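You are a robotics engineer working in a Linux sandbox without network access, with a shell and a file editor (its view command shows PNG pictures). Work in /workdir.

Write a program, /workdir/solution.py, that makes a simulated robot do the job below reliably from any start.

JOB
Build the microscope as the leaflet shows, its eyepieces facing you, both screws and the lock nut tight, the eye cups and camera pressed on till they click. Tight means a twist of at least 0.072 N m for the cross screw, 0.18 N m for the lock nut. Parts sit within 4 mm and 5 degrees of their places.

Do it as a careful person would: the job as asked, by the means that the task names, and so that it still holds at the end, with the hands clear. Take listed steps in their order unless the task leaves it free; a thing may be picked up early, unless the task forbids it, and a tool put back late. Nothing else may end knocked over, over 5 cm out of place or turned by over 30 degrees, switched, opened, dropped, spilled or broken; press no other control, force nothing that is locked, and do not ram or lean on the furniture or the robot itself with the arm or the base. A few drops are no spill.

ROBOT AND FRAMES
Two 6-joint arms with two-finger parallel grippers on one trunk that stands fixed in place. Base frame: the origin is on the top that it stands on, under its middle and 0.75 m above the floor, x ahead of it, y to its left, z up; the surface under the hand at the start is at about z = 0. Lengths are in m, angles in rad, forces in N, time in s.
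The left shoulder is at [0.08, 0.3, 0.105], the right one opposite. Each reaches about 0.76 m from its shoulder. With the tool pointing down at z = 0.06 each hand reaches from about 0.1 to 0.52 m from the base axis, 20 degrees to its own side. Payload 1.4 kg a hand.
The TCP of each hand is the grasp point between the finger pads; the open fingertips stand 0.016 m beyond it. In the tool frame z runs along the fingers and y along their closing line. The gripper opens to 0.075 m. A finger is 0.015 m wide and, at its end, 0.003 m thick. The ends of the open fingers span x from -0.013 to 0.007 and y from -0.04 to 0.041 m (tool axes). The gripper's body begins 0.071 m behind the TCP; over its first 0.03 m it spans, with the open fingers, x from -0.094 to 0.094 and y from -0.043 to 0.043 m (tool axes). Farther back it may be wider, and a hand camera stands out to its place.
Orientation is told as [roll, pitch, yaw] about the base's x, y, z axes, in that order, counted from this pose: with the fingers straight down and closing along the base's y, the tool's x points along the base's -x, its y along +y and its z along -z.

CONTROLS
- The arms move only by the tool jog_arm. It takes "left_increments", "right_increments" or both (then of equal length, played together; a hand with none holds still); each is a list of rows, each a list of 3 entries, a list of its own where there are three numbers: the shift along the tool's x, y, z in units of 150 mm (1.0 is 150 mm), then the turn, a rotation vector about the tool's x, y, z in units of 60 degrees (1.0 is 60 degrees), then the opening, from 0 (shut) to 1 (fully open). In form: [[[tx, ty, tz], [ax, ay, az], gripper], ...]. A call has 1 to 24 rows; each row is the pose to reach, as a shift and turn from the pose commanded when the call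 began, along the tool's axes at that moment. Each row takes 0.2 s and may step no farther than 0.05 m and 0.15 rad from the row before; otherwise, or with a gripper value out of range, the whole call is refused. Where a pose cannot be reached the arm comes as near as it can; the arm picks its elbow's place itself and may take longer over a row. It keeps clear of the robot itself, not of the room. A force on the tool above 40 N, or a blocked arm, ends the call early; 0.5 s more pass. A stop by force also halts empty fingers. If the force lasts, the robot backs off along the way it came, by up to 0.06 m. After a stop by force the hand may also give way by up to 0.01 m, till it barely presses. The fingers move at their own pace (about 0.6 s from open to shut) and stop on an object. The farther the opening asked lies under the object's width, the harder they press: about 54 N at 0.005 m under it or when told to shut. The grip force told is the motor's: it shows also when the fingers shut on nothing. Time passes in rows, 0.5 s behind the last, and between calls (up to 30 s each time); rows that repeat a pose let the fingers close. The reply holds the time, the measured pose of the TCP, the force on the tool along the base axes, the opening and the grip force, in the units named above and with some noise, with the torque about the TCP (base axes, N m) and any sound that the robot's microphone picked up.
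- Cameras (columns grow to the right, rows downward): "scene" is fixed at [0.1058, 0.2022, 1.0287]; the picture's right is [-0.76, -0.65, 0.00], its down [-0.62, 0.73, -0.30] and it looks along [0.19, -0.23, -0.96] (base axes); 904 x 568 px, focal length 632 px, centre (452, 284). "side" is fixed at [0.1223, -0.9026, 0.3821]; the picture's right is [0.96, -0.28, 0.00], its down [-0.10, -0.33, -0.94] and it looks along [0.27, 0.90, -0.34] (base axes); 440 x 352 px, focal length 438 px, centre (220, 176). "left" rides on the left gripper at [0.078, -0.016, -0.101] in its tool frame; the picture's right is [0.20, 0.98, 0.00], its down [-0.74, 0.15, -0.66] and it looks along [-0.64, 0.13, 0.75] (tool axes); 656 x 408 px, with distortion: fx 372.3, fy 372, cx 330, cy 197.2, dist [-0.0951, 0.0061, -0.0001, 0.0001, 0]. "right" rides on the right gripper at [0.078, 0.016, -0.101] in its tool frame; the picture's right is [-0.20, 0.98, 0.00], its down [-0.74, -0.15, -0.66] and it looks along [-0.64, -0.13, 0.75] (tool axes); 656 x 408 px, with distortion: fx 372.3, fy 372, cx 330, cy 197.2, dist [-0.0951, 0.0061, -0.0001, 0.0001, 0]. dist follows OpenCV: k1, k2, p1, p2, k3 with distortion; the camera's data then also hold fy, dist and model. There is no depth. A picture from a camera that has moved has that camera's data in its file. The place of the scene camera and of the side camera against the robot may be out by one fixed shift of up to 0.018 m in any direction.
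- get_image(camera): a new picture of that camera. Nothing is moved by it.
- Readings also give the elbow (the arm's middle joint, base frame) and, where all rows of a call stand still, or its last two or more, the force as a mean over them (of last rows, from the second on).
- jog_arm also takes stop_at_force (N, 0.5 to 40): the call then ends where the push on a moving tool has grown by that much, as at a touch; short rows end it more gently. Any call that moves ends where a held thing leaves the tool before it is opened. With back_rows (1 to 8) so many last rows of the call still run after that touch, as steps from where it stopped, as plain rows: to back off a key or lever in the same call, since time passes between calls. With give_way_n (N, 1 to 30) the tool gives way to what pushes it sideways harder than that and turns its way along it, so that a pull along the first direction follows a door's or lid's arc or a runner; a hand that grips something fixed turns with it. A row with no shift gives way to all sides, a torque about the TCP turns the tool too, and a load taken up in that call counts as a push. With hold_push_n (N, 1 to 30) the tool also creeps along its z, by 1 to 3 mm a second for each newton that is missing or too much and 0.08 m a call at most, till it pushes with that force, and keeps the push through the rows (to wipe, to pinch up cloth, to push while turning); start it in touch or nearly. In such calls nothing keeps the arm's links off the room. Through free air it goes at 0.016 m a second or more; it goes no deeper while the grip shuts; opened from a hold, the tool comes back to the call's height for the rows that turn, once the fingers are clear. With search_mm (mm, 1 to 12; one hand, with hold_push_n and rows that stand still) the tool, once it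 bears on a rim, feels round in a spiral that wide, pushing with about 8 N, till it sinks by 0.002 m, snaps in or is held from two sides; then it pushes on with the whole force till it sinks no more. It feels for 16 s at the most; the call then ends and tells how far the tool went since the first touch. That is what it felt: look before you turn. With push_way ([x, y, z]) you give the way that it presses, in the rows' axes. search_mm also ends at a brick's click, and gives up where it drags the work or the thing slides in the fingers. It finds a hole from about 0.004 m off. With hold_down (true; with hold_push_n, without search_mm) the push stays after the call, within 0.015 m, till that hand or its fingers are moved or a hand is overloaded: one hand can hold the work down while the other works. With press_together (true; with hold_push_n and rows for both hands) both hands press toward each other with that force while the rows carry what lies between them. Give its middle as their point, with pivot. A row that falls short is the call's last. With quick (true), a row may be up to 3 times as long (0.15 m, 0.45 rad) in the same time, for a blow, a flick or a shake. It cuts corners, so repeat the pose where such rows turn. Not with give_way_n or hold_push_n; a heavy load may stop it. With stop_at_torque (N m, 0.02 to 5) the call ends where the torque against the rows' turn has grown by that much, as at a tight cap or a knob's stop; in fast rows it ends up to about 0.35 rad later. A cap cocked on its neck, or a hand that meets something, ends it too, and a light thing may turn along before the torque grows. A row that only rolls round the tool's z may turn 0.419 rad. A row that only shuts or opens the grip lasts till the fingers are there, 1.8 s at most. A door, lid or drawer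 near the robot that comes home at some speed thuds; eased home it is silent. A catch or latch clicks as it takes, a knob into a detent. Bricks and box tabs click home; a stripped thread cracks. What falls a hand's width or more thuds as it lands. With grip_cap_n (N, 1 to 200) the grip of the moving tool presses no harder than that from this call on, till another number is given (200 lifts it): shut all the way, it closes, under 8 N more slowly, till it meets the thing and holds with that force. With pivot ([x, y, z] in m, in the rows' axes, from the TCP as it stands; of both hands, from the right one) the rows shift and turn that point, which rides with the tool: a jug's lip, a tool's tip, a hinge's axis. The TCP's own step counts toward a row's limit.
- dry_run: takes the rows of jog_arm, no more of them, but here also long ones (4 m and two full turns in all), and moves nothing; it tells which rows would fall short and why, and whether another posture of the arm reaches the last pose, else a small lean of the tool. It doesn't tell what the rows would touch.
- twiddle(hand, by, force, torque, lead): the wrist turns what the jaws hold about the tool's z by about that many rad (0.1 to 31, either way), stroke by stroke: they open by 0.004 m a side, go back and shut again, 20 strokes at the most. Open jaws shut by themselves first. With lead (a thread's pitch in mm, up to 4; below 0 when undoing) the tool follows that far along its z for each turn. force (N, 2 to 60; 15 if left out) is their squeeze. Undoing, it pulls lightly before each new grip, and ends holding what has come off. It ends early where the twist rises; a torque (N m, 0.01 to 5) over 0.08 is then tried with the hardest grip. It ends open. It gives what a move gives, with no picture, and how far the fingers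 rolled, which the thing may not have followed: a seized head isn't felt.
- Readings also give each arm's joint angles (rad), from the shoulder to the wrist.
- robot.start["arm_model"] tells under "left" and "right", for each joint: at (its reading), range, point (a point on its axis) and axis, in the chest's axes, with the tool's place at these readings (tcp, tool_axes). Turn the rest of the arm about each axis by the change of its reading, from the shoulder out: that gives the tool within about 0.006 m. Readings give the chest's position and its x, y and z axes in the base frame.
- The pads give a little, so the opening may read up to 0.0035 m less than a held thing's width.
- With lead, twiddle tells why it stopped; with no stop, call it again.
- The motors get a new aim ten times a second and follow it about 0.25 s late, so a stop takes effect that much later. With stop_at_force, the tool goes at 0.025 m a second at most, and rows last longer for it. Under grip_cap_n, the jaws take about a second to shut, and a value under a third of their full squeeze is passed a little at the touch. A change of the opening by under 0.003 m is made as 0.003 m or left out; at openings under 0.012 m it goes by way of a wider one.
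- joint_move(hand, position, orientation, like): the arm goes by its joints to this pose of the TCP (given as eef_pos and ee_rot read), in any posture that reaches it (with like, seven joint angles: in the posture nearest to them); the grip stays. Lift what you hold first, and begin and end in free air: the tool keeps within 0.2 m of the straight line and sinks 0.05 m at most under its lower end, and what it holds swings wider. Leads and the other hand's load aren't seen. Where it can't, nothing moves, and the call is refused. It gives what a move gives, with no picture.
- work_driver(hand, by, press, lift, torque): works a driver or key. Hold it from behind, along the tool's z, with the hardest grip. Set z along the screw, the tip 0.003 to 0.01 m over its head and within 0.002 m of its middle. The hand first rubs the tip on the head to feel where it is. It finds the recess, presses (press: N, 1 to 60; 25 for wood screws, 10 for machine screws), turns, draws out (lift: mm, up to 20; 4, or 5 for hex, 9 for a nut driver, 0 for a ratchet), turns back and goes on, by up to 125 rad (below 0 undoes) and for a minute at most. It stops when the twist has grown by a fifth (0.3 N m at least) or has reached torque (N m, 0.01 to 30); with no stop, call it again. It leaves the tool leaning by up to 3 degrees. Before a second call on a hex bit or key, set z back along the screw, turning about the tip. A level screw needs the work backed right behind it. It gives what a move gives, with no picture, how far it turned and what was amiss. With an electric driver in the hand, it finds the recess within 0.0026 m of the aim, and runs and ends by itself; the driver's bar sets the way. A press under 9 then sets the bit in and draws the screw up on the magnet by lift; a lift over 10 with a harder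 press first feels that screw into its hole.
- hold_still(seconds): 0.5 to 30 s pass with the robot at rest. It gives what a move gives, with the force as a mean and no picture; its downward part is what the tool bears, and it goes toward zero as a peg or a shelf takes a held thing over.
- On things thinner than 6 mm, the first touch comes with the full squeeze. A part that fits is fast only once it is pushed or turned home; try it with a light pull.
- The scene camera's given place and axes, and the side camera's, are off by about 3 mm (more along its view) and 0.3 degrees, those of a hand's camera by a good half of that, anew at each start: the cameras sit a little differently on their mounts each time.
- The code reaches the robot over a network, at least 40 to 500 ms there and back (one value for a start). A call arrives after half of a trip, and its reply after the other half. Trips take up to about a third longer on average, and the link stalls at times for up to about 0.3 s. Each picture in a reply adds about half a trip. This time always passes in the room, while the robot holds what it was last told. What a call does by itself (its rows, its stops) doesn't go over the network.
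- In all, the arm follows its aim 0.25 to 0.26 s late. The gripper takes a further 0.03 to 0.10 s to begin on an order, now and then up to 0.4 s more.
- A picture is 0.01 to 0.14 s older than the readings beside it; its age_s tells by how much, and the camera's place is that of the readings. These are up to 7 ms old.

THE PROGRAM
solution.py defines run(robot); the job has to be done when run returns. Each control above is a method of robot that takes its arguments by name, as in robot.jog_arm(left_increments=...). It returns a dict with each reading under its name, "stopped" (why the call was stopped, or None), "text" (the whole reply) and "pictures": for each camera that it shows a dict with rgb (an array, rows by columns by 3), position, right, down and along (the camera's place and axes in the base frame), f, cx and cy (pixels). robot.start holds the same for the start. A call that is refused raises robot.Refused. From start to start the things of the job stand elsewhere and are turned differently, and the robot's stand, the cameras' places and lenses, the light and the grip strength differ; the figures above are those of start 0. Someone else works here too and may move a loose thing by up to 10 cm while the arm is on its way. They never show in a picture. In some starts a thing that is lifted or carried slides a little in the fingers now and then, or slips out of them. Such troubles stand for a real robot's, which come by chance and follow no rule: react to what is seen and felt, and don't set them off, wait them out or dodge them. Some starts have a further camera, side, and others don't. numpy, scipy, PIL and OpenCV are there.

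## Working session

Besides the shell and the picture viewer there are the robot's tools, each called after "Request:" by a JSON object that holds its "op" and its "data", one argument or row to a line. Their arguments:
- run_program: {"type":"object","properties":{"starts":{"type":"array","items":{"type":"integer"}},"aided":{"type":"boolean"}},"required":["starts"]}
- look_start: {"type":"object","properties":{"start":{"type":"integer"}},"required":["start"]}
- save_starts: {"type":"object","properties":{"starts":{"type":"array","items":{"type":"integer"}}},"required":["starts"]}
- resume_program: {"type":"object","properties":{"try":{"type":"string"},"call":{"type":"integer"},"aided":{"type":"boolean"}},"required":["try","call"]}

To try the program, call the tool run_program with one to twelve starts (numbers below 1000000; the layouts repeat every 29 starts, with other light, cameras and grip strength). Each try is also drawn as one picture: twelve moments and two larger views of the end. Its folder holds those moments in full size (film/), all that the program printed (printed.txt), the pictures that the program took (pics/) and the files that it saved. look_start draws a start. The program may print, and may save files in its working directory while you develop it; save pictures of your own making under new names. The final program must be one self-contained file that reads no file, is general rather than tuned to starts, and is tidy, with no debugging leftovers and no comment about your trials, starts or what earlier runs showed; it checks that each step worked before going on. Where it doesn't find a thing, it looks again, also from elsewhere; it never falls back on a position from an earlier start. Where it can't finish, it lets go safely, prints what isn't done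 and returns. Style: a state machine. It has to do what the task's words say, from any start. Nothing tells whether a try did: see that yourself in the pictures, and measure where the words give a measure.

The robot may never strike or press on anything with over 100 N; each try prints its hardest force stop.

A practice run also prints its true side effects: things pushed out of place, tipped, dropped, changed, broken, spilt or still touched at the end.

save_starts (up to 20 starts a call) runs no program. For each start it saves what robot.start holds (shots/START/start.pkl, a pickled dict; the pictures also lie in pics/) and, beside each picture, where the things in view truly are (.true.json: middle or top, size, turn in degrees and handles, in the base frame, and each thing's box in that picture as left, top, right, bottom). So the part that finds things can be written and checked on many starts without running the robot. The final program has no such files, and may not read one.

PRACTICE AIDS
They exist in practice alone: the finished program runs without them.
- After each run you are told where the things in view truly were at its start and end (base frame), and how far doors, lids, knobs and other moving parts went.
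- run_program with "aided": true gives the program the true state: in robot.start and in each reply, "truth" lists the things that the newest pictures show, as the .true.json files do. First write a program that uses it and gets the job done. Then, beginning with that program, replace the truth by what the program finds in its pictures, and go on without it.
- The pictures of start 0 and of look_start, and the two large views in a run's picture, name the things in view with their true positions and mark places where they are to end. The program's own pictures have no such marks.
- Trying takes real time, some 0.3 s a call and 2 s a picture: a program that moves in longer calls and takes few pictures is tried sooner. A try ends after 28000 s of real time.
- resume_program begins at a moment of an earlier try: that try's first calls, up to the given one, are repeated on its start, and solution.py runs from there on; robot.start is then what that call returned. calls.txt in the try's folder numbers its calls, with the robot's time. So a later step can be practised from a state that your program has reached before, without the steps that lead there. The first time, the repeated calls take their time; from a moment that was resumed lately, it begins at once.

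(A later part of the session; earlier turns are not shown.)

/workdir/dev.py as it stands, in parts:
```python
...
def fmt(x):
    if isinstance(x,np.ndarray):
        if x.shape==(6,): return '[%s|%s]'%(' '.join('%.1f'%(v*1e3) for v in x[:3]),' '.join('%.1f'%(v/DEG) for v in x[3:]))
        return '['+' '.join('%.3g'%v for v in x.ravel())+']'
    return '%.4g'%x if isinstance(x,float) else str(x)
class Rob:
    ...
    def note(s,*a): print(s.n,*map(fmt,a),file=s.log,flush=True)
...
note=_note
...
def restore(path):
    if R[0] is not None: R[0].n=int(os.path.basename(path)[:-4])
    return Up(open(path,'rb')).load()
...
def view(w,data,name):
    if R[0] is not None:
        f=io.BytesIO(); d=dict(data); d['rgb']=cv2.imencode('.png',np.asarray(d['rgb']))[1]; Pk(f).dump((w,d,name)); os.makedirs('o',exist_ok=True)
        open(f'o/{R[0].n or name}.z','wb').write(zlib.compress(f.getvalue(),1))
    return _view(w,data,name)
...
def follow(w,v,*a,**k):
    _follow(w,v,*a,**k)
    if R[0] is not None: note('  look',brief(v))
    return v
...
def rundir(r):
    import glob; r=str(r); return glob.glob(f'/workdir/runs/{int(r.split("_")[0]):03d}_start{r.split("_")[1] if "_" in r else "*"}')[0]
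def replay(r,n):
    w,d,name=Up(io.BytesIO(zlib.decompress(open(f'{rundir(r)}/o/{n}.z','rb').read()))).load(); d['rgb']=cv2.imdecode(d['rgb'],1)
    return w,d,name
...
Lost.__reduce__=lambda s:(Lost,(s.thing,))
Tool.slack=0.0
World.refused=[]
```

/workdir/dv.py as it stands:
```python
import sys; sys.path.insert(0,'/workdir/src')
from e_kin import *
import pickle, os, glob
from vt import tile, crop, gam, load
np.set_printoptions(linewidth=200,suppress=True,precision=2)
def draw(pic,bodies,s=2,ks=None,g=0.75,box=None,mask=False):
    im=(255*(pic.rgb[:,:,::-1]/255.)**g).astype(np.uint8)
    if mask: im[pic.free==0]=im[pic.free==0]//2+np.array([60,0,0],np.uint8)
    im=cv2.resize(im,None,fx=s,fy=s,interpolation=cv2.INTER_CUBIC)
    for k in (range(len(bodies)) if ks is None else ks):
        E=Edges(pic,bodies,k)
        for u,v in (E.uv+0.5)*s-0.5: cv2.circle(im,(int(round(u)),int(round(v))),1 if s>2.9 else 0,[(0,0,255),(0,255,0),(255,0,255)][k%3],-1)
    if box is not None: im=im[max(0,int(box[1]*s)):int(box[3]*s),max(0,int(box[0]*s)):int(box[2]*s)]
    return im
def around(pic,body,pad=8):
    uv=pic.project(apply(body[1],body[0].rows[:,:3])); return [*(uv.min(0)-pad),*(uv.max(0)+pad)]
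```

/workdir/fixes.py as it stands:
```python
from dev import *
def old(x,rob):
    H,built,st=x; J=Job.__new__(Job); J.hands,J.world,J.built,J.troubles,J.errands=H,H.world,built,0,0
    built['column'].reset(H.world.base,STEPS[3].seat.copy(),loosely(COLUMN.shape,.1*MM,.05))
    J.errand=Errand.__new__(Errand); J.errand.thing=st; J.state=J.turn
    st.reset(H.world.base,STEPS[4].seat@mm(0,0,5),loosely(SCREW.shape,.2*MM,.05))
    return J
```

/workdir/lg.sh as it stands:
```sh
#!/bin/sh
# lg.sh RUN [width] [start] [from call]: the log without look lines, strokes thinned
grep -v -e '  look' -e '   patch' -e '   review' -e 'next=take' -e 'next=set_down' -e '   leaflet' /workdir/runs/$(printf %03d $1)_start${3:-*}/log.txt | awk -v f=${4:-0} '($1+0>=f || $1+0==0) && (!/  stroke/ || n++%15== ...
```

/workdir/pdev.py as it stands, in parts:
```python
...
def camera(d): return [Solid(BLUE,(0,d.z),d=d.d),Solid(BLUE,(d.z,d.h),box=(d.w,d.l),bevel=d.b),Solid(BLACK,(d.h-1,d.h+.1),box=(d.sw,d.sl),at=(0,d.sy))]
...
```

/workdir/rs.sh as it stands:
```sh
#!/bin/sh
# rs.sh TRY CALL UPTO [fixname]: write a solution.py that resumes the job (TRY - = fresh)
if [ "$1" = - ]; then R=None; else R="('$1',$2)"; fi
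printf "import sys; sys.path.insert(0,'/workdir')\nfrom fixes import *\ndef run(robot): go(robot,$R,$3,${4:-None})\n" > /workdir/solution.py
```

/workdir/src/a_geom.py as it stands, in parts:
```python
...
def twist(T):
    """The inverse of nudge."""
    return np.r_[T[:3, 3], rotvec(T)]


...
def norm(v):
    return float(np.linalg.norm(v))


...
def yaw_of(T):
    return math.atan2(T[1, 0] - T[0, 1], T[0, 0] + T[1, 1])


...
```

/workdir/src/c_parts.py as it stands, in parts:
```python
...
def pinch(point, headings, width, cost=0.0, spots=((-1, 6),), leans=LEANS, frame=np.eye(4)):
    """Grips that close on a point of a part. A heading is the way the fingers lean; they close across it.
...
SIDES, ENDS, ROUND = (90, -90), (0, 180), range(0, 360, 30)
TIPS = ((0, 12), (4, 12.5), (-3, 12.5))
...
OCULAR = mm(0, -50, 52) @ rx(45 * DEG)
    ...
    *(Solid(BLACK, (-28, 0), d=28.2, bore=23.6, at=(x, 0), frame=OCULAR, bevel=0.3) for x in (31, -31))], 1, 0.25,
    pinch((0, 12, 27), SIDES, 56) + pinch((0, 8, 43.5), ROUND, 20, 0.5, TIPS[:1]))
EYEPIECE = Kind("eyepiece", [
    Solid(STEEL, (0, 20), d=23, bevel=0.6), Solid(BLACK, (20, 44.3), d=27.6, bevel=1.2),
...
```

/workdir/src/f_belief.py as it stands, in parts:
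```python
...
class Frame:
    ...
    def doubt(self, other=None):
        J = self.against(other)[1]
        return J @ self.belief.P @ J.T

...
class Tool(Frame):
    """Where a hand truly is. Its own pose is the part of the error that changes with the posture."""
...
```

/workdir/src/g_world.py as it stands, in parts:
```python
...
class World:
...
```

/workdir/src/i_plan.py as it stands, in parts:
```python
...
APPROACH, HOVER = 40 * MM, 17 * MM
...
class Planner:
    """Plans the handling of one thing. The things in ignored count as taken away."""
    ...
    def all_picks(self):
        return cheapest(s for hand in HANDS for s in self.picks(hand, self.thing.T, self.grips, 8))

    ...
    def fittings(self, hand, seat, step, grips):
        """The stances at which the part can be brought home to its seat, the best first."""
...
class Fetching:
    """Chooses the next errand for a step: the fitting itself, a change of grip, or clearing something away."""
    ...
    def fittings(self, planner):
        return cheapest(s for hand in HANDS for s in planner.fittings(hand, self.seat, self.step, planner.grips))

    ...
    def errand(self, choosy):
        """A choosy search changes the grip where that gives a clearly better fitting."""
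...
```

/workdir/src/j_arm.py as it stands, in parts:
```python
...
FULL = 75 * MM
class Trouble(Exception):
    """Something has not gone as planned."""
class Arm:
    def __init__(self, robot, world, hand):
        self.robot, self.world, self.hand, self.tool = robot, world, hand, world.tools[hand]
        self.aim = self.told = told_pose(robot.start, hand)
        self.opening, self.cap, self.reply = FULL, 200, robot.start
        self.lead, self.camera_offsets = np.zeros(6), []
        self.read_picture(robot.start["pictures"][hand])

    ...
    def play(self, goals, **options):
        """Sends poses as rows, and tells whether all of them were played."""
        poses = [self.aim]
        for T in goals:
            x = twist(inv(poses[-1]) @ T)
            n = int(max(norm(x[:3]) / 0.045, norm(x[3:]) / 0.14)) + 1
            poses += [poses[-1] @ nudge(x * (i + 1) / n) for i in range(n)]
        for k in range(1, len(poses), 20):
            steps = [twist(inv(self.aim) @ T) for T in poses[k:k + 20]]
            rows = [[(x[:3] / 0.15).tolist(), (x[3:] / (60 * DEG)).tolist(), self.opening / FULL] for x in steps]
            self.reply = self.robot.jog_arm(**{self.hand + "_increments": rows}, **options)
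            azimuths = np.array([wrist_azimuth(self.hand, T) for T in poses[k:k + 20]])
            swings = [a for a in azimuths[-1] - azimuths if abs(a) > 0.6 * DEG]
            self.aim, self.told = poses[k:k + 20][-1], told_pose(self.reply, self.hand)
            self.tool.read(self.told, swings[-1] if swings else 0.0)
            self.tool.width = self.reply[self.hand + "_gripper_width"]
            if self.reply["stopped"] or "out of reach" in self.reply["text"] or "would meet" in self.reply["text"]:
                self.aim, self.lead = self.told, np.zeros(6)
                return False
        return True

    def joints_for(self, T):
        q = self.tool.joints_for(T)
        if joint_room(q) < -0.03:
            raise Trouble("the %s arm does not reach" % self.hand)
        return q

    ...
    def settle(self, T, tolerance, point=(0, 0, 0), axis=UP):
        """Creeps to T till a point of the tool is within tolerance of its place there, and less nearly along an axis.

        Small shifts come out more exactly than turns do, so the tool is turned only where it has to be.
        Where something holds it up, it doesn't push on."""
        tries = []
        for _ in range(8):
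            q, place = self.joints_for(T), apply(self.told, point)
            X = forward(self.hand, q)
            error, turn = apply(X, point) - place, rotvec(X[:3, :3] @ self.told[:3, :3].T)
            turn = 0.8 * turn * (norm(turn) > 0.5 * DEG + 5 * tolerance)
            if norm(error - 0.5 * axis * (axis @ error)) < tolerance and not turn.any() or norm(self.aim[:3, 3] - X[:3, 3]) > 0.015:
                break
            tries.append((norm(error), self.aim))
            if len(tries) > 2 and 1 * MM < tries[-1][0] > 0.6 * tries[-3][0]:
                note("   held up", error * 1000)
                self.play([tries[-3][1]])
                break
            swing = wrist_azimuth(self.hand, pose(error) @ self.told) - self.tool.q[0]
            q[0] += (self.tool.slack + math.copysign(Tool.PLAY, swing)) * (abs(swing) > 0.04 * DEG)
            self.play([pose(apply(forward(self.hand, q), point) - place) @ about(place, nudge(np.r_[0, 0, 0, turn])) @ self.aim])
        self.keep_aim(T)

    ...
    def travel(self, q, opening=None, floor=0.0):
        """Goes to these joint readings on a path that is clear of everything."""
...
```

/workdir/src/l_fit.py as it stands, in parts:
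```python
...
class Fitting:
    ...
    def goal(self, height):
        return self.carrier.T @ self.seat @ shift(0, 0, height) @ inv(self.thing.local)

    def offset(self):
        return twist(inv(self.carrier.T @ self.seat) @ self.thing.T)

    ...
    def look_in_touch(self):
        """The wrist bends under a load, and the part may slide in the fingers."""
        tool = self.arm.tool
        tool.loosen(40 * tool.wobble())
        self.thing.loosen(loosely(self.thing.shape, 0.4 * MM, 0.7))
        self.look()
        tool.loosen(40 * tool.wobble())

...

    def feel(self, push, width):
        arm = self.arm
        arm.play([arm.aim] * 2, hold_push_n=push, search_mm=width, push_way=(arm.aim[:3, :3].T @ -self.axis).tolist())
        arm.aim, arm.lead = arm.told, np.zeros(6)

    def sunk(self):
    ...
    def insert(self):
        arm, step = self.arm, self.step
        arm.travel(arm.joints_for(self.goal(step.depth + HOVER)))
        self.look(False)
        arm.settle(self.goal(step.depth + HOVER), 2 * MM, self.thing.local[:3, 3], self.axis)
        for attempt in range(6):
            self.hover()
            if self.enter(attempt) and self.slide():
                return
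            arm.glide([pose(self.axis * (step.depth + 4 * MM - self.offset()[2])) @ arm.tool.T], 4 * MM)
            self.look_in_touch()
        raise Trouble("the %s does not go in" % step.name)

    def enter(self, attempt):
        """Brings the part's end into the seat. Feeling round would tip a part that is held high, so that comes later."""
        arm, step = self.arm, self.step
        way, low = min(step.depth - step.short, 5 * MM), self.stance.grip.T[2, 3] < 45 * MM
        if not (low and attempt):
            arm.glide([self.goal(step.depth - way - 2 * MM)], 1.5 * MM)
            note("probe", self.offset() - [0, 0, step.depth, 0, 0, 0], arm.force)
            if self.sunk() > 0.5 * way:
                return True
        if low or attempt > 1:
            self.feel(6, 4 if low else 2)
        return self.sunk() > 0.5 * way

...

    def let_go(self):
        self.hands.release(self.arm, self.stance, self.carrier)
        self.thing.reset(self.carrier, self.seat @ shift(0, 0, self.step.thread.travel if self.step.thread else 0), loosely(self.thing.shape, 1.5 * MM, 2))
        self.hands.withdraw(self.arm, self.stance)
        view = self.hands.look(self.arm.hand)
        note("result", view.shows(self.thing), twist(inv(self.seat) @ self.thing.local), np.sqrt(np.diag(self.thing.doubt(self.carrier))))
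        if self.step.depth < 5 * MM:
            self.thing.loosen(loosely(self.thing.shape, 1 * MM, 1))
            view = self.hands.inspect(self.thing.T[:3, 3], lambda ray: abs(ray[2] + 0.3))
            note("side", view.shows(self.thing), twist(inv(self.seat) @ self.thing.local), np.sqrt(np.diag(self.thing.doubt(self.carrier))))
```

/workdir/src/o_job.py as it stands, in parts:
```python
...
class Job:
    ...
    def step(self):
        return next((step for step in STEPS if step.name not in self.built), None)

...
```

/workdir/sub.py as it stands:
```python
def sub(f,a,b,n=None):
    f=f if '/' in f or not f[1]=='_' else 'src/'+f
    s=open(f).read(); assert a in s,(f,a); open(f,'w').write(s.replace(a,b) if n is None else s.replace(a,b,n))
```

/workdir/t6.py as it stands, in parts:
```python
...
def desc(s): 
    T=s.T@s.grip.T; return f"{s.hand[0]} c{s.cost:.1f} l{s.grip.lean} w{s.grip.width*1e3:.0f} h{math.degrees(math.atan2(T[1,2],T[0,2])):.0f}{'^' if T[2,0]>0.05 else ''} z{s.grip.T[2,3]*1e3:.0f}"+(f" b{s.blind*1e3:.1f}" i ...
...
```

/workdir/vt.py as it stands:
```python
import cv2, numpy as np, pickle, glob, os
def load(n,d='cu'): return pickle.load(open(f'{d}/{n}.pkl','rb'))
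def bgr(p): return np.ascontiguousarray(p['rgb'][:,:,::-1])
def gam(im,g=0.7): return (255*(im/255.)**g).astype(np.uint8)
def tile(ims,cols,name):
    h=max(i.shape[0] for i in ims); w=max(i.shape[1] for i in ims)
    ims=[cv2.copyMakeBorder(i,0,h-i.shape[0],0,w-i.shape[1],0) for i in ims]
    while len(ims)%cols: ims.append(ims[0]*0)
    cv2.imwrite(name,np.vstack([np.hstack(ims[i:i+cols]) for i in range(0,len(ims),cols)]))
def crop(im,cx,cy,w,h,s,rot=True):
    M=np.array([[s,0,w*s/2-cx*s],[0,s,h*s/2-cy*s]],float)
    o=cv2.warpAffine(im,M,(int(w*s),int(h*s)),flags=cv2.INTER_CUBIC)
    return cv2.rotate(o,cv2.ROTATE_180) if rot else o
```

```bash
cd /workdir; ./lg.sh 42 190
```

```text
355 TROUBLE the screw is not in its place
355 == right screw next=recover t=718
361 == right screw next=plan t=731
361 errand right screw screw True r c0.8 l39 w9 h14 z25 r c2.3 l39 w9 h43^ z25 b1.5 [0.427 -0.413]
363 TROUBLE the screw is not in its place
363 == right screw next=recover t=735
365 == right screw next=plan t=737
365 errand right screw screw True r c0.8 l39 w9 h11 z25 r c2.3 l39 w9 h43^ z25 b1.5 [0.427 -0.413]
367 TROUBLE the screw is not in its place
367 == right screw next=recover t=741
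369 == right screw next=plan t=743
369 errand right screw screw True r c0.8 l39 w9 h15 z25 r c2.3 l39 w9 h43^ z25 b1.5 [0.427 -0.413]
371 TROUBLE the screw is not in its place
371 == right screw next=recover t=748
404   nudged long spacer 0.554 0.8745 [-0.4 1.5 -0.0|-0.0 0.0 0.3]
418   nudged short spacer 0.4908 0.6794 [2.0 7.5 -3.9|0.5 -0.2 0.3]
436 == right screw next=plan t=912
436 errand right screw screw True r c0.9 l39 w9 h12 z25 r c2.3 l39 w9 h43^ z25 b1.5 [0.427 -0.413]
447 grip screw 0.0076 [-0.2 -0.3 0.6|0.2 -0.2 0.1]
448 == right screw next=fit t=931
451 held thing not seen
454 held thing not seen
455 hover [0.0 0.2 17.9|-0.1 -0.0 0.1] [0.5 0.4 0.5|0.5 0.5 0.5] [1.1 0.9 0.3]
456 probe [0.1 0.1 -6.2|-0.2 -0.0 0.1] [-0.7 -0.1 0.8]
457 held thing not seen
457 seen [-0.1 0.0 -6.1|-0.3 0.0 0.1] [-0.7 -0.1 0.8]
459 held thing not seen
459 home [0.9 -0.3 8.2|-0.4 -0.5 0.1] [-1 -0.1 3.2]
463 result True [-0.0 0.3 5.0|-0.1 0.1 -0.0] [0.7 0.7 1.4|1.9 1.9 2.0]
463 == right screw next=turn t=951
472   stroke 5 0.0076 52.7 [1.2 -2.8 2.4] [-0.01 0.05 0] [-1.6 -0.0 0.3|0.3 0.6 -0.0] [1.26 1.23 0.591] [-2.8 2.8 -1] 4
502   stroke 4.12 0.0078 52.5 [1.6 -2.2 2.3] [-0.05 -0.06 0.04] [-0.9 -0.3 0.3|0.5 0.1 -0.2] [-0.749 0.426 1.38] [-4.2 3.9 -0.6] 4
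532   stroke 3.24 0.0076 53.4 [2.8 -3 1] [-0.02 0.01 0.07] [-0.9 0.1 0.3|0.4 0.2 0.0] [0.0292 0.769 1.28] [-5.5 3.5 0.4] 4
570   stroke 2.36 0.0076 53.3 [2.7 -2.8 0.8] [0.01 -0.02 0.06] [-0.7 -0.1 0.1|0.5 0.3 -0.0] [-0.778 -0.512 0.239] [-5.2 3.7 -0.8] 4
600   stroke 1.48 0.0078 52.4 [1 -2.6 4] [0.04 0.06 0.07] [-1.0 -0.1 -0.8|0.2 0.5 -0.1] [-0.484 -0.743 -0.359] [-4.7 3.2 1.5] 4
630   stroke 0.6 0.0076 53.2 [-0.2 -3.3 5.8] [-0.09 -0.01 0.05] [-1.8 -0.1 -2.1|0.4 0.6 0.1] [1.31 1.51 -0.916] [-4.3 1 4.8] 4
668   stroke -0.28 0.0073 53.2 [-0.3 -2.6 5.2] [0 0.07 0.04] [-0.7 -0.3 -2.3|0.4 0.1 -0.1] [-0.449 -0.575 -2] [-5.1 2.9 0.1] 4
675    ! stopped in row 4 (right hand): the torque grew by the amount asked
677    ! stopped in row 4 (right hand): the torque grew by the amount asked
683 == right screw next=accept t=1432
683 == long spacer next=plan t=1432
683 errand long spacer long spacer False r c0.4 l10 w36 h31 z66 r c0.4 l10 w36 h-30 z66 [0.355 -0.235]
696 grip long spacer 0.0353 [0.1 -0.0 0.7|0.1 -0.1 -0.5]
699   nudged focus arm 0.5855 0.853 [-0.0 0.7 0.0|0.0 -0.0 0.1]
700 put long spacer [-0.2 -2.1 0.3|-0.2 0.0 0.7]
704 == long spacer next=plan t=1465
704 errand long spacer long spacer True r c0.6 l57 w36 h-29 z62 r c3.7 l57 w36 h-2 z62 b3.1 [0.428 -0.381]
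712 grip long spacer 0.035 [-0.0 -0.6 -0.3|-0.0 -0.0 0.3]
713 == long spacer next=fit t=1480
722    held up [-0.445 0.025 -1.04]
723 hover [0.5 -0.1 160.4|-0.2 0.3 0.0] [0.5 0.5 0.4|0.4 0.2 0.5] [2.1 0.1 1.3]
724 probe [0.1 0.6 -5.6|0.3 0.2 0.2] [2.4 -0.8 0.3]
725 seen [0.5 0.4 -5.7|0.1 0.2 0.1] [2.4 -0.8 0.3]
727 slid [0.8 1.0 111.9|0.1 0.0 0.2] [1.7 -1.5 0.6]
729 slid [-0.1 0.8 74.5|0.2 -0.4 0.2] [0.8 -0.9 5.4]
731 slid [-0.5 0.8 36.8|0.4 -0.1 0.4] [-1 0.8 4.9]
733 slid [-0.7 -0.3 10.5|-0.0 0.2 0.4] [1.9 -0.5 2.2]
735 home [-0.7 0.3 0.1|-0.1 0.1 0.5] [-4.8 1.3 5.8]
739 result True [-0.4 1.9 0.5|0.1 0.1 1.0] [0.6 1.0 0.4|1.0 0.3 1.7]
739 == long spacer next=accept t=1511
739 == ring lamp next=plan t=1511
739 errand ring lamp ring lamp False r c0.6 l0 w36 h-49 z22 r c0.5 l0 w36 h0 z22 [0.429 -0.095]
744   nudged focus arm 0.08884 0.7347 [-3.1 -2.9 -0.0|-0.0 0.0 -0.4]
747 grip ring lamp 0.0353 [-0.4 0.3 0.4|0.1 0.1 0.1]
752 put ring lamp [-0.1 -1.2 0.3|0.2 -0.3 0.1]
756   nudged short spacer 0.5082 0.7446 [-1.7 -0.7 -0.0|-0.0 0.0 -0.5]
756 == ring lamp next=plan t=1538
756 errand ring lamp ring lamp True r c0.6 l45 w36 h0 z19 r c2.6 l45 w36 h-2 z19 b2.0 [0.428 -0.381]
767    held up [-0.623 0.831 0.0768]
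769 grip ring lamp 0.0356 [-0.5 -0.7 0.8|0.4 0.1 0.3]
770 == ring lamp next=fit t=1557
780    held up [-0.303 0.62 -1.12]
781 hover [0.4 -0.5 90.0|0.1 0.1 -0.0] [0.4 0.3 0.3|0.1 0.1 0.1] [1.3 -1 1]
782 probe [0.3 0.3 -6.7|0.2 0.2 -0.1] [1.3 -0.7 0.5]
783 seen [0.2 1.1 -7.8|0.3 -0.2 -0.2] [1.3 -0.7 0.5]
785 slid [-0.4 -0.2 41.6|0.6 0.1 0.1] [1.4 -0.2 0.2]
787 slid [-0.3 -0.5 9.9|0.5 0.1 -0.2] [-0.4 -0.9 -0.4]
789 home [-0.2 -0.1 0.2|0.7 -0.1 -0.1] [0 -1.5 5.1]
793 result True [-0.0 0.3 0.5|1.1 0.0 0.1] [0.3 0.4 0.3|0.2 0.2 0.2]
793 == ring lamp next=accept t=1584
793 == short spacer next=plan t=1584
793 errand short spacer short spacer True r c0.5 l27 w36 h-11 z21 r c2.1 l27 w36 h-2 z21 b1.4 [0.429 -0.381]
802 grip short spacer 0.035 [0.7 0.3 0.7|0.1 -0.3 0.2]
803 == short spacer next=fit t=1598
809 hover [0.1 0.0 70.9|-0.1 -0.0 -0.0] [0.3 0.4 0.3|0.3 0.3 0.4] [2.7 -1.3 1.4]
810 probe [0.1 0.9 -1.9|0.8 -0.3 -0.1] [-2.2 -0.6 11.9]
811 seen [-0.8 0.8 0.1|0.9 -0.3 0.2] [-2.2 -0.6 11.9]
812    ! the right tool went since the first touch: [-0.0001, -0.0007, -0.0662] / stopped in row 2 (right hand): it sank and bears again, or is held from two sides
813 seen [0.0 -0.4 -66.6|-0.9 0.0 0.4] [0 -0.4 2.1]
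815 home [0.0 -0.0 0.6|0.1 -0.3 0.3] [1.1 -0.2 8.5]
819 result True [-0.1 0.3 0.9|0.4 0.0 -0.1] [0.3 0.5 0.4|0.6 0.5 0.5]
819 == short spacer next=accept t=1626
819 == focus arm next=plan t=1626
819 errand focus arm focus arm False r c0.4 l0 w66 h-117 z31 r c0.5 l0 w66 h0 z31 [0.371 -0.261]
827    held up [0.844 0.556 0.799]
829 grip focus arm 0.0658 [-0.3 -0.2 0.7|-0.1 -0.2 -0.5]
834 put focus arm [0.1 -0.2 0.1|-0.4 0.1 -0.0]
838 == focus arm next=plan t=1652
838 errand focus arm focus arm True r c0.5 l33 w66 h-60 z30 r c1.6 l33 w66 h-2 z30 b1.2 [0.429 -0.381]
850 grip focus arm 0.0658 [0.0 0.0 0.7|0.1 -0.1 0.3]
851 == focus arm next=fit t=1675
857 held thing not seen
861 hover [-0.0 0.1 50.9|-0.3 0.1 0.1] [0.5 0.3 0.3|0.1 0.2 0.2] [-1.5 0.1 -4.6]
862 probe [-0.2 -0.2 -5.3|-0.4 0.2 0.1] [-1.1 -0.1 -1.9]
863 held thing not seen
863 seen [-0.1 -0.7 -4.6|-0.3 0.1 0.0] [-1.1 -0.1 -1.9]
865 slid [-0.2 -0.7 11.7|-0.6 0.3 0.1] [0.4 0.1 1]
867 home [-0.2 -0.4 0.6|-0.0 0.0 0.2] [-0.1 0.3 4.9]
871 result True [-0.3 -0.1 0.4|-0.1 -0.0 0.4] [0.4 0.5 0.4|0.2 0.2 0.2]
871 == focus arm next=accept t=1701
871 == lock nut next=plan t=1701
```

```bash
cd /workdir; python3 - <<'E'
from sub import sub
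sub('j_arm.py','''self.opening, self.cap, self.reply = FULL, 200, robot.start''','''self.opening, self.cap, self.reply, self.clicked = FULL, 200, robot.start, False''')
sub('j_arm.py','''            self.tool.width = self.reply[self.hand + "_gripper_width"]
''','''            self.tool.width = self.reply[self.hand + "_gripper_width"]
            self.clicked |= "click" in self.reply["text"]
''')
sub('l_fit.py','''    def feel(self, push, width):
        arm = self.arm
        arm.play([arm.aim] * 2, hold_push_n=push, search_mm=width, push_way=(arm.aim[:3, :3].T @ -self.axis).tolist())
        arm.aim, arm.lead = arm.told, np.zeros(6)
''','''    def press(self, push, rows, **options):
        arm = self.arm
        arm.play([arm.aim] * rows, hold_push_n=push, push_way=(arm.aim[:3, :3].T @ -self.axis).tolist(), **options)
        arm.aim, arm.lead = arm.told, np.zeros(6)
''')
sub('l_fit.py','''self.feel(6, 4 if low else 2)''','''self.press(6, 2, search_mm=4 if low else 2)''')
sub('l_fit.py','''        arm, step = self.arm, self.step
        arm.travel(arm.joints_for(self.goal(step.depth + HOVER)))
''','''        arm, step = self.arm, self.step
        arm.clicked = False
        arm.travel(arm.joints_for(self.goal(step.depth + HOVER)))
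''')
sub('l_fit.py','''    def let_go(self):''','''    def click(self):
        """Presses harder and harder till the click is heard."""
        for push in (5, 9, 13, 18, 24, 30):
            if self.arm.clicked:
                return
            self.press(push, 8)
            self.look_in_touch()
            note("pressed", push, self.offset(), self.arm.force)
        if not self.arm.clicked:
            raise Trouble("the %s does not click" % self.step.name)

    def let_go(self):''')
sub('./dev.py','''Tool.slack=0.0''','''Arm.clicked=False
Tool.slack=0.0''')
E
./rs.sh 042_start1 871 19; python3 ov.py 42 355 363 367 371 -s 4 -k screw -c 0,0,85,85;  grep -E '^(355|363|367|371) ' runs/042_start1/log.txt | grep look | cut -c1-150
```

```text
355 head:254/0.52 barre:188/0.66 eyepi:123/0.81 cup:101/0.76 camer:40/0.48 screw:28/0.39 tube:23/0.65
363 barre:192/0.65 eyepi:122/0.82 cup:111/0.76 camer:38/0.46 screw:29/0.30 tube:19/0.68
367 barre:193/0.67 cup:125/0.75 eyepi:122/0.83 camer:42/0.42 screw:28/0.41 tube:21/0.63
371 barre:265/0.72 base:77/0.94 screw:29/0.36 camer:27/0.89
355   look head:254/0.52 barre:188/0.66 eyepi:123/0.81 cup:101/0.76 camer:40/0.48 screw:28/0.39 tube:23/0.65
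363   look barre:192/0.65 eyepi:122/0.82 cup:111/0.76 camer:38/0.46 screw:29/0.30 tube:19/0.68
367   look barre:193/0.67 cup:125/0.75 eyepi:122/0.83 camer:42/0.42 screw:28/0.41 tube:21/0.63
371   look barre:265/0.72 base:77/0.94 screw:29/0.36 camer:27/0.89
```

View /workdir/v/a.png

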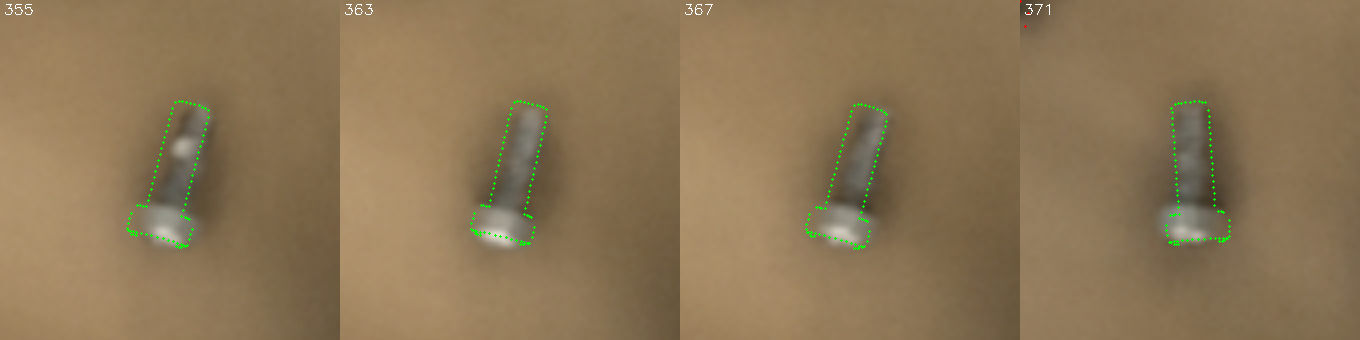

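Request:
{"op": "resume_program", "data": {
  "try": "042_start1",
  "call": 871
}}

```text
start 1: the program ran to its end; ended at 2032 s after 123 calls; force stops 1, the hardest at 43 N; side effects: none; picture: runs/043_start1/film.png
truly, at the start (base frame, m): microscope base middle [0.361, -0.376, 0.015], turned -92.0 degrees; stage disc middle [0.166, -0.244, 0.004], turned 85.0 degrees; stage clip middle [0.087, -0.442, 0.009], turned -126.0 degrees; stage clip middle [0.15, -0.45, 0.009], turned 165.0 degrees; upright column middle [0.607, -0.025, 0.089], turned -122.0 degrees; long spacer middle [0.137, -0.125, 0.035], turned 121.0 degrees; ring lamp middle [0.422, -0.201, 0.01], turned 177.0 degrees; short spacer middle [0.478, -0.041, 0.01], turned 79.0 degrees; focus arm middle [0.253, -0.194, 0.025], turned -179.0 degrees; zoom barrel middle [0.471, -0.511, 0.051], turned 90.0 degrees; binocular head middle [0.546, -0.698, 0.031], turned 175.0 degrees; eyepiece middle [0.214, -0.631, 0.022], turned -93.0 degrees; eyepiece middle [0.41, -0.546, 0.022], turned -99.0 degrees; camera tube middle [0.3, -0.55, 0.021], turned 162.0 degrees; cross screw middle [0.517, -0.628, 0.004], turned 10.0 degrees; cross screw middle [0.31, -0.627, 0.004], turned 24.0 degrees
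truly, at the end (base frame, m): microscope base middle [0.361, -0.376, 0.015], turned -92.0 degrees; stage disc middle [0.331, -0.375, 0.022], turned 80.0 degrees; stage clip middle [0.35, -0.342, 0.027], turned -119.0 degrees; stage clip middle [0.348, -0.409, 0.027], turned 116.0 degrees; upright column middle [0.421, -0.379, 0.107], turned 88.0 degrees; long spacer middle [0.421, -0.379, 0.061], turned 88.0 degrees; ring lamp middle [0.362, -0.377, 0.106], turned -92.0 degrees; short spacer middle [0.421, -0.379, 0.126], turned 88.0 degrees; focus arm middle [0.369, -0.377, 0.161], turned -92.0 degrees; zoom barrel middle [0.331, -0.376, 0.159], turned 88.0 degrees; binocular head middle [0.546, -0.698, 0.031], turned 175.0 degrees; eyepiece middle [0.214, -0.631, 0.022], turned -93.0 degrees; eyepiece middle [0.41, -0.546, 0.022], turned -99.0 degrees; camera tube middle [0.3, -0.55, 0.021], turned 162.0 degrees; cross screw middle [0.422, -0.346, 0.02], turned 85.0 degrees; lock nut middle [0.421, -0.379, 0.194], turned -102.0 degrees
```

```bash
cd /workdir; ./lg.sh 43 190
```

```text
871 errand lock nut lock nut True r c1.0 l39 w32 h75^ z18 r c1.5 l39 w32 h43^ z18 b0.8 [0.429 -0.381]
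881 grip lock nut 0.0308 [1.3 -0.1 -0.2|0.0 0.3 0.3]
882 == lock nut next=fit t=1717
889 hover [-2.9 2.9 10.1|0.9 0.5 0.1] [0.2 0.2 0.3|0.5 0.5 0.5] [0.4 -0.8 4.9]
890 probe [-0.4 2.6 -1.7|0.8 -0.6 0.2] [-1.7 -4.4 8.1]
891 seen [-0.4 2.3 -1.0|0.5 -0.7 0.0] [-1.7 -4.4 8.1]
893   nudged camera 0.4861 0.7625 [0.5 5.2 -0.0|0.0 0.0 1.9]
893 home [0.2 -0.6 6.5|-0.0 -0.3 0.2] [0.4 0.8 4.4]
897   nudged camera 0.4736 0.8265 [0.1 -5.5 0.0|-0.0 0.0 -1.3]
897 result True [0.2 -0.4 6.8|0.3 -0.8 0.0] [0.3 0.4 0.4|1.1 0.9 2.0]
897 == lock nut next=turn t=1736
907   stroke 9 0.0308 31 [-3.4 -1.3 -0.1] [-0.08 0.32 0.14] [-0.1 -0.6 2.0|-0.9 -0.6 -1.0] [-0.966 0.242 -0.702] [-4.2 4.5 -4.8] 15
937   stroke 2.354 0.0311 25.8 [-4.2 -2.5 0] [-0.02 0.22 0.08] [-1.0 -0.5 1.2|-0.9 -0.7 -0.4] [-0.231 -0.263 -0.429] [-4.4 3.9 -4.1] 15
944    ! stopped in row 8 (right hand): the torque grew by the amount asked
955    ! stopped in row 4 (right hand): the torque grew by the amount asked
957    ! stopped in row 3 (right hand): the torque grew by the amount asked
963 == lock nut next=accept t=1986
963 == zoom barrel next=plan t=1986
963 errand zoom barrel zoom barrel True r c0.4 l39 w58 h-15 z82 r c1.8 l39 w58 h-17 z82 b1.4 [0.339 -0.378]
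974 grip zoom barrel 0.0568 [-0.6 -0.1 0.5|-0.4 0.2 0.1]
975 == zoom barrel next=fit t=2008
983    held up [-0.0654 0.931 0.395]
984 hover [0.4 -0.9 46.8|-0.0 0.2 0.3] [0.4 0.4 0.3|0.2 0.2 0.5] [1 0.1 -3.2]
985 probe [0.3 -0.0 -7.2|0.1 0.2 0.4] [2 -0.8 -0.4]
986 seen [0.6 -0.5 -8.7|-0.2 0.2 0.3] [2 -0.8 -0.4]
988 slid [-0.2 -0.3 10.4|0.3 0.1 0.4] [2.6 -0.4 -0.7]
990 home [0.3 -0.4 1.1|0.2 -0.5 0.4] [-1.3 0.4 6.7]
994 result True [-0.6 -0.2 0.7|-0.1 0.6 0.0] [0.6 0.4 0.4|0.2 0.2 2.0]
994 == zoom barrel next=accept t=2031
994 == binocular head next=plan t=2031
994 TROUBLE there is no way to get at the binocular head
994 == binocular head next=recover t=2031
994 == binocular head next=plan t=2031
994 TROUBLE there is no way to get at the binocular head
994 == binocular head next=recover t=2031
994 == binocular head next=plan t=2031
994 TROUBLE there is no way to get at the binocular head
994 == binocular head next=recover t=2031
994 == binocular head next=plan t=2031
994 TROUBLE there is no way to get at the binocular head
994 == binocular head next=recover t=2031
994 == binocular head next=plan t=2031
994 TROUBLE there is no way to get at the binocular head
994 == binocular head next=recover t=2031
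994 == binocular head next=plan t=2031
994 TROUBLE there is no way to get at the binocular head
994 == binocular head next=recover t=2031
994 == binocular head next=plan t=2031
994 TROUBLE there is no way to get at the binocular head
994 == binocular head next=recover t=2031
994 == binocular head next=plan t=2031
994 TROUBLE there is no way to get at the binocular head
994 == binocular head next=recover t=2031
994 == binocular head next=plan t=2031
994 TROUBLE there is no way to get at the binocular head
994 == binocular head next=recover t=2031
994 == binocular head next=plan t=2031
994 TROUBLE there is no way to get at the binocular head
994 == binocular head next=give_up t=2031
994 == binocular head next=None t=2031
```

```bash
cd /workdir; grep -n -i "force" runs/043_start1/calls.txt | head -5; grep -c . runs/043_start1/calls.txt; sed -n '883,895p' runs/043_start1/calls.txt | cut -c1-160; grep -E '^(88[0-9]|89[0-9]) ' runs/043_start1/log.txt | grep look | cut -c1-110; python3 ov.py 43 884 888 891 897 -s 1.6 -k nut -c 0,0,210,190
```

```text
994
883 1722.2 s jog_arm
884 1724.2 s jog_arm
885 1724.4 s get_image
886 1725.6 s jog_arm
887 1726.6 s jog_arm
888 1728.5 s jog_arm
889 1728.6 s get_image
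890 1730.4 s jog_arm
891 1730.5 s get_image
892 1732.0 s jog_arm
893 1732.1 s get_image
894 1733.5 s jog_arm
895 1734.8 s jog_arm
885   look base:141/0.81 barre:278/0.87 arm:79/0.09 camer:66/0.61 lamp:40/0.51 nut:38/0.80 eyepi:20/0.74 clip:
889   look base:152/0.95 barre:314/0.86 arm:115/0.73 eyepi:64/0.64 lamp:54/0.85 nut:38/0.90 camer:19/0.63 colu
891   look base:144/0.95 barre:313/0.87 arm:87/0.66 eyepi:57/0.64 nut:38/0.99 lamp:35/0.91 colum:12/0.96 camer
893   look base:141/0.95 barre:314/0.85 arm:83/0.71 eyepi:45/0.67 lamp:41/0.87 nut:37/0.98 camer:16/0.76 clip:
897   look base:137/0.94 barre:305/0.86 arm:169/0.64 lamp:95/0.88 nut:69/0.87 eyepi:61/0.61 clip:28/0.63 columTraceback (most recent call last):
  File "/workdir/ov.py", line 10, in <module>
    w,d,name=replay(a[0],n); v=w.view(d,name)
             ~~~~~~^^^^^^^^
  File "/workdir/dev.py", line 63, in replay
    w,d,name=Up(io.BytesIO(zlib.decompress(open(f'{rundir(r)}/o/{n}.z','rb').read()))).load(); d['rgb']=cv2.imdecode(d['rgb'],1)
                                           ~~~~^^^^^^^^^^^^^^^^^^^^^^^^^^^^^
FileNotFoundError: [Errno 2] No such file or directory: '/workdir/runs/043_start1/o/884.z'
```

```bash
cd /workdir; python3 ov.py 43 885 889 891 897 -s 1.6 -k nut -c 0,0,210,190 >/dev/null; ls runs/043_start1; head -c 600 runs/043_start1/printed.txt
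```

```text
calls.txt
ck
film
film.png
log.txt
o
pics
printed.txt
solution.py
```

View /workdir/v/a.png

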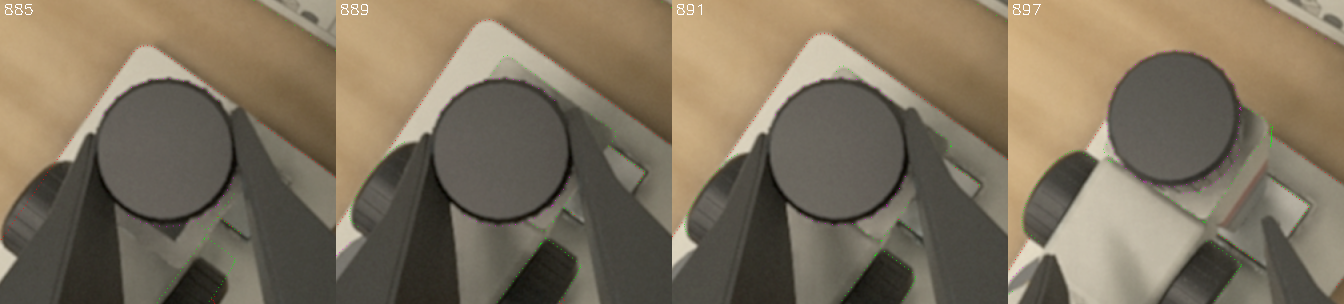

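```bash
cd /workdir; cat > t30.py <<'E'
# how each observation in a look moves the tool: t30.py RUN n
from dev import *
w,d,name=replay(sys.argv[1],sys.argv[2]); v=w.view(d,name); T0=v.camera.T
print('cam doubt',np.sqrt(np.diag(v.camera.doubt(w.base))).__class__ and fmt(np.sqrt(np.diag(v.camera.doubt(w.base)))))
ob=World.observe
def o(w,view,t,*a):
    X=t.T; ob(w,view,t,*a)
    if t in view.quality: print(t.kind.name,'%.0f %.2f'%(view.amount[t],view.quality[t]),'cam',fmt(twist(inv(T0)@view.camera.T)),'thing',fmt(twist(inv(X)@t.T)))
World.observe=o; w.follow(v)
E
python3 t30.py 43 885; python3 t30.py 43 889 | head -4; python3 ov.py 43 885 -s 1.3 >/dev/null
```

```text
cam doubt [0.4 0.4 0.4|0.1 0.1 0.1]
base 141 0.81 cam [-0.0 0.1 -0.2|0.0 0.0 0.0] thing [0.0 0.0 -0.0|-0.0 -0.0 0.0]
zoom barrel 278 0.87 cam [0.1 0.1 -0.1|0.0 -0.0 0.0] thing [-0.0 0.0 0.0|0.0 -0.0 -0.0]
focus arm 79 0.09 cam [0.1 0.1 -0.1|0.0 -0.0 0.0] thing [0.0 0.0 0.0|0.0 0.0 0.0]
camera 66 0.61 cam [0.2 0.1 -0.1|0.0 -0.0 0.0] thing [0.0 0.0 0.0|0.0 -0.0 0.0]
ring lamp 40 0.51 cam [0.1 0.1 -0.1|0.0 -0.0 0.0] thing [0.0 0.0 -0.0|0.0 0.0 0.0]
lock nut 38 0.80 cam [0.1 0.1 -0.1|0.0 -0.0 0.0] thing [0.6 -0.0 -0.0|-0.0 -0.1 -0.0]
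eyepiece 20 0.74 cam [0.1 0.1 -0.1|0.0 -0.0 0.0] thing [0.0 0.0 -0.0|0.0 0.0 0.0]
stage clip 11 0.17 cam [0.1 0.1 -0.1|0.0 -0.0 0.0] thing [0.0 0.0 0.0|0.0 0.0 0.0]
column 6 0.84 cam [0.1 0.1 -0.1|0.0 -0.0 0.0] thing [0.0 0.0 -0.0|0.0 0.0 0.0]
cam doubt [0.4 0.4 0.4|0.1 0.1 0.1]
base 152 0.95 cam [0.4 0.4 -0.3|0.0 0.1 0.1] thing [-0.0 0.0 -0.0|-0.0 -0.0 0.0]
zoom barrel 314 0.86 cam [0.6 0.7 -0.4|0.0 0.1 0.2] thing [0.0 0.0 0.0|-0.0 0.0 -0.0]
focus arm 115 0.73 cam [0.4 0.7 -0.6|0.0 0.1 0.2] thing [0.2 0.1 -0.2|-0.0 -0.0 0.0]
```

View /workdir/v/a.png

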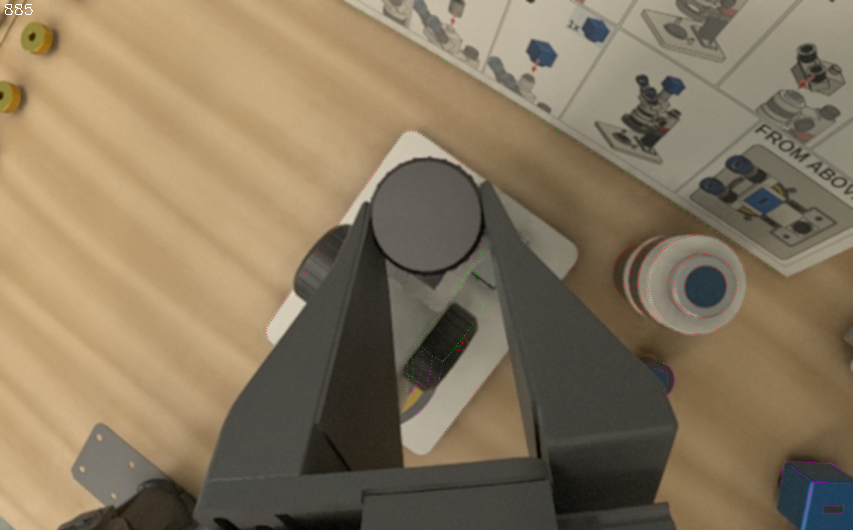

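```bash
cd /workdir; cat > t31.py <<'E'
# why no errand: t31.py RUN n
from dev import *
job=restore(f'{rundir(sys.argv[1])}/ck/{sys.argv[2]}.pkl'); w=job.world; st=job.step
t0=time.time(); F=Fetching(w,st,job.carrier)
for P in F.planners:
    print(st.name,P.thing.T[:3,3].round(3),round(yaw_of(P.thing.T)/DEG),'grips',len(P.grips))
    f=F.fittings(P); print(' fit',len(f),*[desc(s) for s in f[:8]],sep=' | ')
    print(' picks',len(P.all_picks),*[desc(s) for s in P.all_picks[:6]],sep=' | ')
    print(' free picks',*[desc(s) for s in Planner(w,P.thing,F.loose).all_picks[:6]],sep=' | ')
e=F.errand(True); print(time.time()-t0, e and (e.thing.kind.name,e.fits,desc(e.pick),desc(e.goal),e.goal.T[:2,3]))
E
python3 t31.py 43 994; python3 t6.py 1 2 | grep -e start -e head -e eye -e camera | cut -c1-170
```

```text
binocular head [ 0.55 -0.72  0.  ] 175 grips 76
 fit | 4 | r c1.1 l39 w56 h-2 z31 b0.7 | r c1.1 l45 w56 h-2 z31 b0.7 | r c1.5 l27 w56 h-2 z32 b1.0 | r c1.6 l33 w56 h-2 z31 b1.2
 picks | 0
 free picks
0.5357131958007812 None
start 1 [ 0.36 -0.38] -92.0
  binocular head   76   4 0.2s r c1.1 l45 w56 h-2 z31 b0.7 | r c1.1 l39 w56 h-2 z31 b0.7 | r c1.5 l27 w56 h-2 z32 b1.0  L:
  left eyepiece    22   6 0.3s r c1.1 l0 w28 h-2 z40 b0.6 | r c1.1 l0 w28 h-2 z40 b0.6 | r c1.2 l10 w28 h-16 z40 b0.6  L: l c2.3 l72 w28 h-69 z35 b1.7
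  right eyepiece   22   9 0.3s r c1.1 l10 w28 h-8 z40 b0.6 | r c1.2 l10 w28 h-15 z40 b0.6 | r c1.2 l0 w28 h-2 z40 b0.6  L:
  left eye cup     22   7 0.4s r c1.2 l0 w34 h-2 z19 b0.6 | r c1.2 l0 w34 h-2 z19 b0.6 | r c1.2 l10 w34 h-16 z19 b0.5  L: l c1.9 l72 w34 h-69 z12 b1.3
  right eye cup    22  10 0.4s r c1.1 l10 w34 h-16 z19 b0.5 | r c1.3 l0 w34 h-2 z19 b0.6 | r c1.3 l0 w34 h-2 z19 b0.6  L:
  camera tube      22   5 0.2s r c1.4 l33 w30 h-17 z27 b0.9 | r c1.6 l39 w30 h-17 z27 b1.1 | r c2.0 l45 w30 h-17 z27 b1.6  L:
  camera           44   5 0.1s r c1.2 l51 w40 h-2 z33 b0.8 | r c1.5 l57 w40 h-2 z32 b1.1 | r c1.5 l72 w40 h-2 z31 b1.0  L:
start 2 [ 0.37 -0.15] -90.0
  binocular head   76   4 0.1s r c1.1 l45 w56 h0 z31 b0.7 | r c1.2 l39 w56 h-0 z31 b0.7 | r c1.6 l27 w56 h0 z32 b1.0  L:
  left eyepiece    22  17 1.1s r c1.1 l10 w28 h9 z40 b0.6 | r c1.2 l10 w28 h13 z40 b0.5 | r c1.2 l20 w28 h16 z39 b0.6  L: l c1.4 l57 w28 h-83^ z38 b0.6
  right eyepiece   22  17 0.9s r c1.1 l10 w28 h13 z40 b0.5 | r c1.1 l10 w28 h9 z40 b0.6 | r c1.2 l0 w28 h0 z40 b0.6  L: l c1.5 l33 w28 h-31 z38 b0.7
  left eye cup     22  20 1.5s r c1.1 l20 w34 h29 z18 b0.5 | r c1.1 l10 w34 h13 z19 b0.5 | r c1.2 l27 w34 h39^ z18 b0.6  L: l c1.3 l57 w34 h-83^ z14 b0.5
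  right eye cup    22  17 1.1s r c1.0 l20 w34 h29^ z18 b0.4 | r c1.1 l10 w34 h14 z19 b0.5 | r c1.2 l57 w34 h56^ z14 b0.5  L: l c1.8 l39 w34 h-42 z17 b1.1
  camera tube      22   7 0.4s r c1.4 l33 w30 h30 z27 b0.9 | r c1.6 l39 w30 h30 z27 b1.1 | r c1.9 l72 w30 h75 z24 b0.7  L: l c1.9 l72 w30 h-75 z24 b0.7
  camera           44   5 0.1s r c1.2 l51 w40 h-0 z33 b0.8 | r c1.5 l72 w40 h-0 z31 b1.0 | r c1.5 l57 w40 h-0 z32 b1.1  L: l c1.5 l72 w40 h-90 z31 b0.9
```

```bash
cd /workdir; python3 - <<'E'
from sub import sub
sub('c_parts.py','''    pinch((0, 12, 27), SIDES, 56) + pinch((0, 8, 43.5), ROUND, 20, 0.5, TIPS[:1]))''',
'''    pinch((0, 12, 27), SIDES, 56) + pinch((0, 8, 43.5), ROUND, 20, 0.5, TIPS[:1])
    + [g for x in (31, -31) for g in pinch((x, 0, -14), ROUND, 28.2, 1.0, leans=(0, 20, 39, 57, 75, 90), frame=OCULAR)])''')
sub('j_arm.py''','''or norm(self.aim[:3, 3] - X[:3, 3]) > 0.015:''','''or norm(self.aim[:3, 3] - X[:3, 3]) > 0.025:''')
E
python3 t31.py 43 994; ./rs.sh 043_start1 994 19 again; cat >> fixes.py <<'E'
def again(J,rob):
    J.state,J.troubles,J.errands=J.plan,0,0
E
```

```text
binocular head [ 0.55 -0.72  0.  ] 175 grips 298
 fit | 63 | r c1.1 l39 w56 h-2 z31 b0.7 | r c1.1 l45 w56 h-2 z31 b0.7 | r c1.5 l27 w56 h-2 z32 b1.0 | r c1.6 l33 w56 h-2 z31 b1.2 | r c2.1 l0 w28 h-2 z46 b0.6 | r c2.1 l0 w28 h-2 z46 b0.6 | r c2.2 l20 w28 h-23 z47 b0.6 | r c2.2 l20 w28 h-29^ z46 b0.7
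 picks | 7 | r c1.4 l39 w28 h-36 z47 | r c1.4 l39 w28 h-46 z45 | r c1.6 l57 w28 h-12 z46 | r c1.6 l20 w28 h-66 z47 | r c1.6 l39 w28 h-36^ z47 | r c1.7 l57 w28 h-30 z44
 free picks | r c1.4 l39 w28 h-36 z47 | r c1.4 l39 w28 h-46 z45 | r c1.5 l57 w28 h-12 z46 | r c1.5 l39 w28 h-36^ z47 | r c1.5 l57 w28 h-12^ z47 | r c1.7 l57 w28 h-12 z46
5.313535213470459 ('binocular head', False, 'r c1.4 l39 w28 h-46 z45', 'r c1.6 l39 w28 h-11 z45', array([ 0.47, -0.64]))
```

Request:
{"op": "resume_program", "data": {
  "try": "043_start1",
  "call": 994
}}

```text
start 1: the program ran to its end; ended at 2248 s after 89 calls; force stops 0; side effects: none; picture: runs/044_start1/film.png
truly, at the start (base frame, m): microscope base middle [0.361, -0.376, 0.015], turned -92.0 degrees; stage disc middle [0.166, -0.244, 0.004], turned 85.0 degrees; stage clip middle [0.087, -0.442, 0.009], turned -126.0 degrees; stage clip middle [0.15, -0.45, 0.009], turned 165.0 degrees; upright column middle [0.607, -0.025, 0.089], turned -122.0 degrees; long spacer middle [0.137, -0.125, 0.035], turned 121.0 degrees; ring lamp middle [0.422, -0.201, 0.01], turned 177.0 degrees; short spacer middle [0.478, -0.041, 0.01], turned 79.0 degrees; focus arm middle [0.253, -0.194, 0.025], turned -179.0 degrees; zoom barrel middle [0.471, -0.511, 0.051], turned 90.0 degrees; binocular head middle [0.546, -0.698, 0.031], turned 175.0 degrees; eyepiece middle [0.214, -0.631, 0.022], turned -93.0 degrees; eyepiece middle [0.41, -0.546, 0.022], turned -99.0 degrees; camera tube middle [0.3, -0.55, 0.021], turned 162.0 degrees; cross screw middle [0.517, -0.628, 0.004], turned 10.0 degrees; cross screw middle [0.31, -0.627, 0.004], turned 24.0 degrees
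truly, at the end (base frame, m): microscope base middle [0.361, -0.376, 0.015], turned -92.0 degrees; stage disc middle [0.331, -0.375, 0.022], turned 80.0 degrees; stage clip middle [0.35, -0.342, 0.027], turned -119.0 degrees; stage clip middle [0.348, -0.409, 0.027], turned 116.0 degrees; upright column middle [0.421, -0.379, 0.107], turned 88.0 degrees; long spacer middle [0.421, -0.379, 0.061], turned 88.0 degrees; ring lamp middle [0.362, -0.377, 0.106], turned -92.0 degrees; short spacer middle [0.421, -0.379, 0.126], turned 88.0 degrees; focus arm middle [0.369, -0.377, 0.161], turned -92.0 degrees; zoom barrel middle [0.331, -0.376, 0.159], turned 88.0 degrees; binocular head middle [0.463, -0.635, 0.031], turned -136.0 degrees; eyepiece middle [0.214, -0.631, 0.022], turned -93.0 degrees; eyepiece middle [0.41, -0.546, 0.022], turned -99.0 degrees; camera tube middle [0.3, -0.55, 0.021], turned 162.0 degrees; cross screw middle [0.422, -0.346, 0.02], turned 85.0 degrees; lock nut middle [0.421, -0.379, 0.194], turned -102.0 degrees
```

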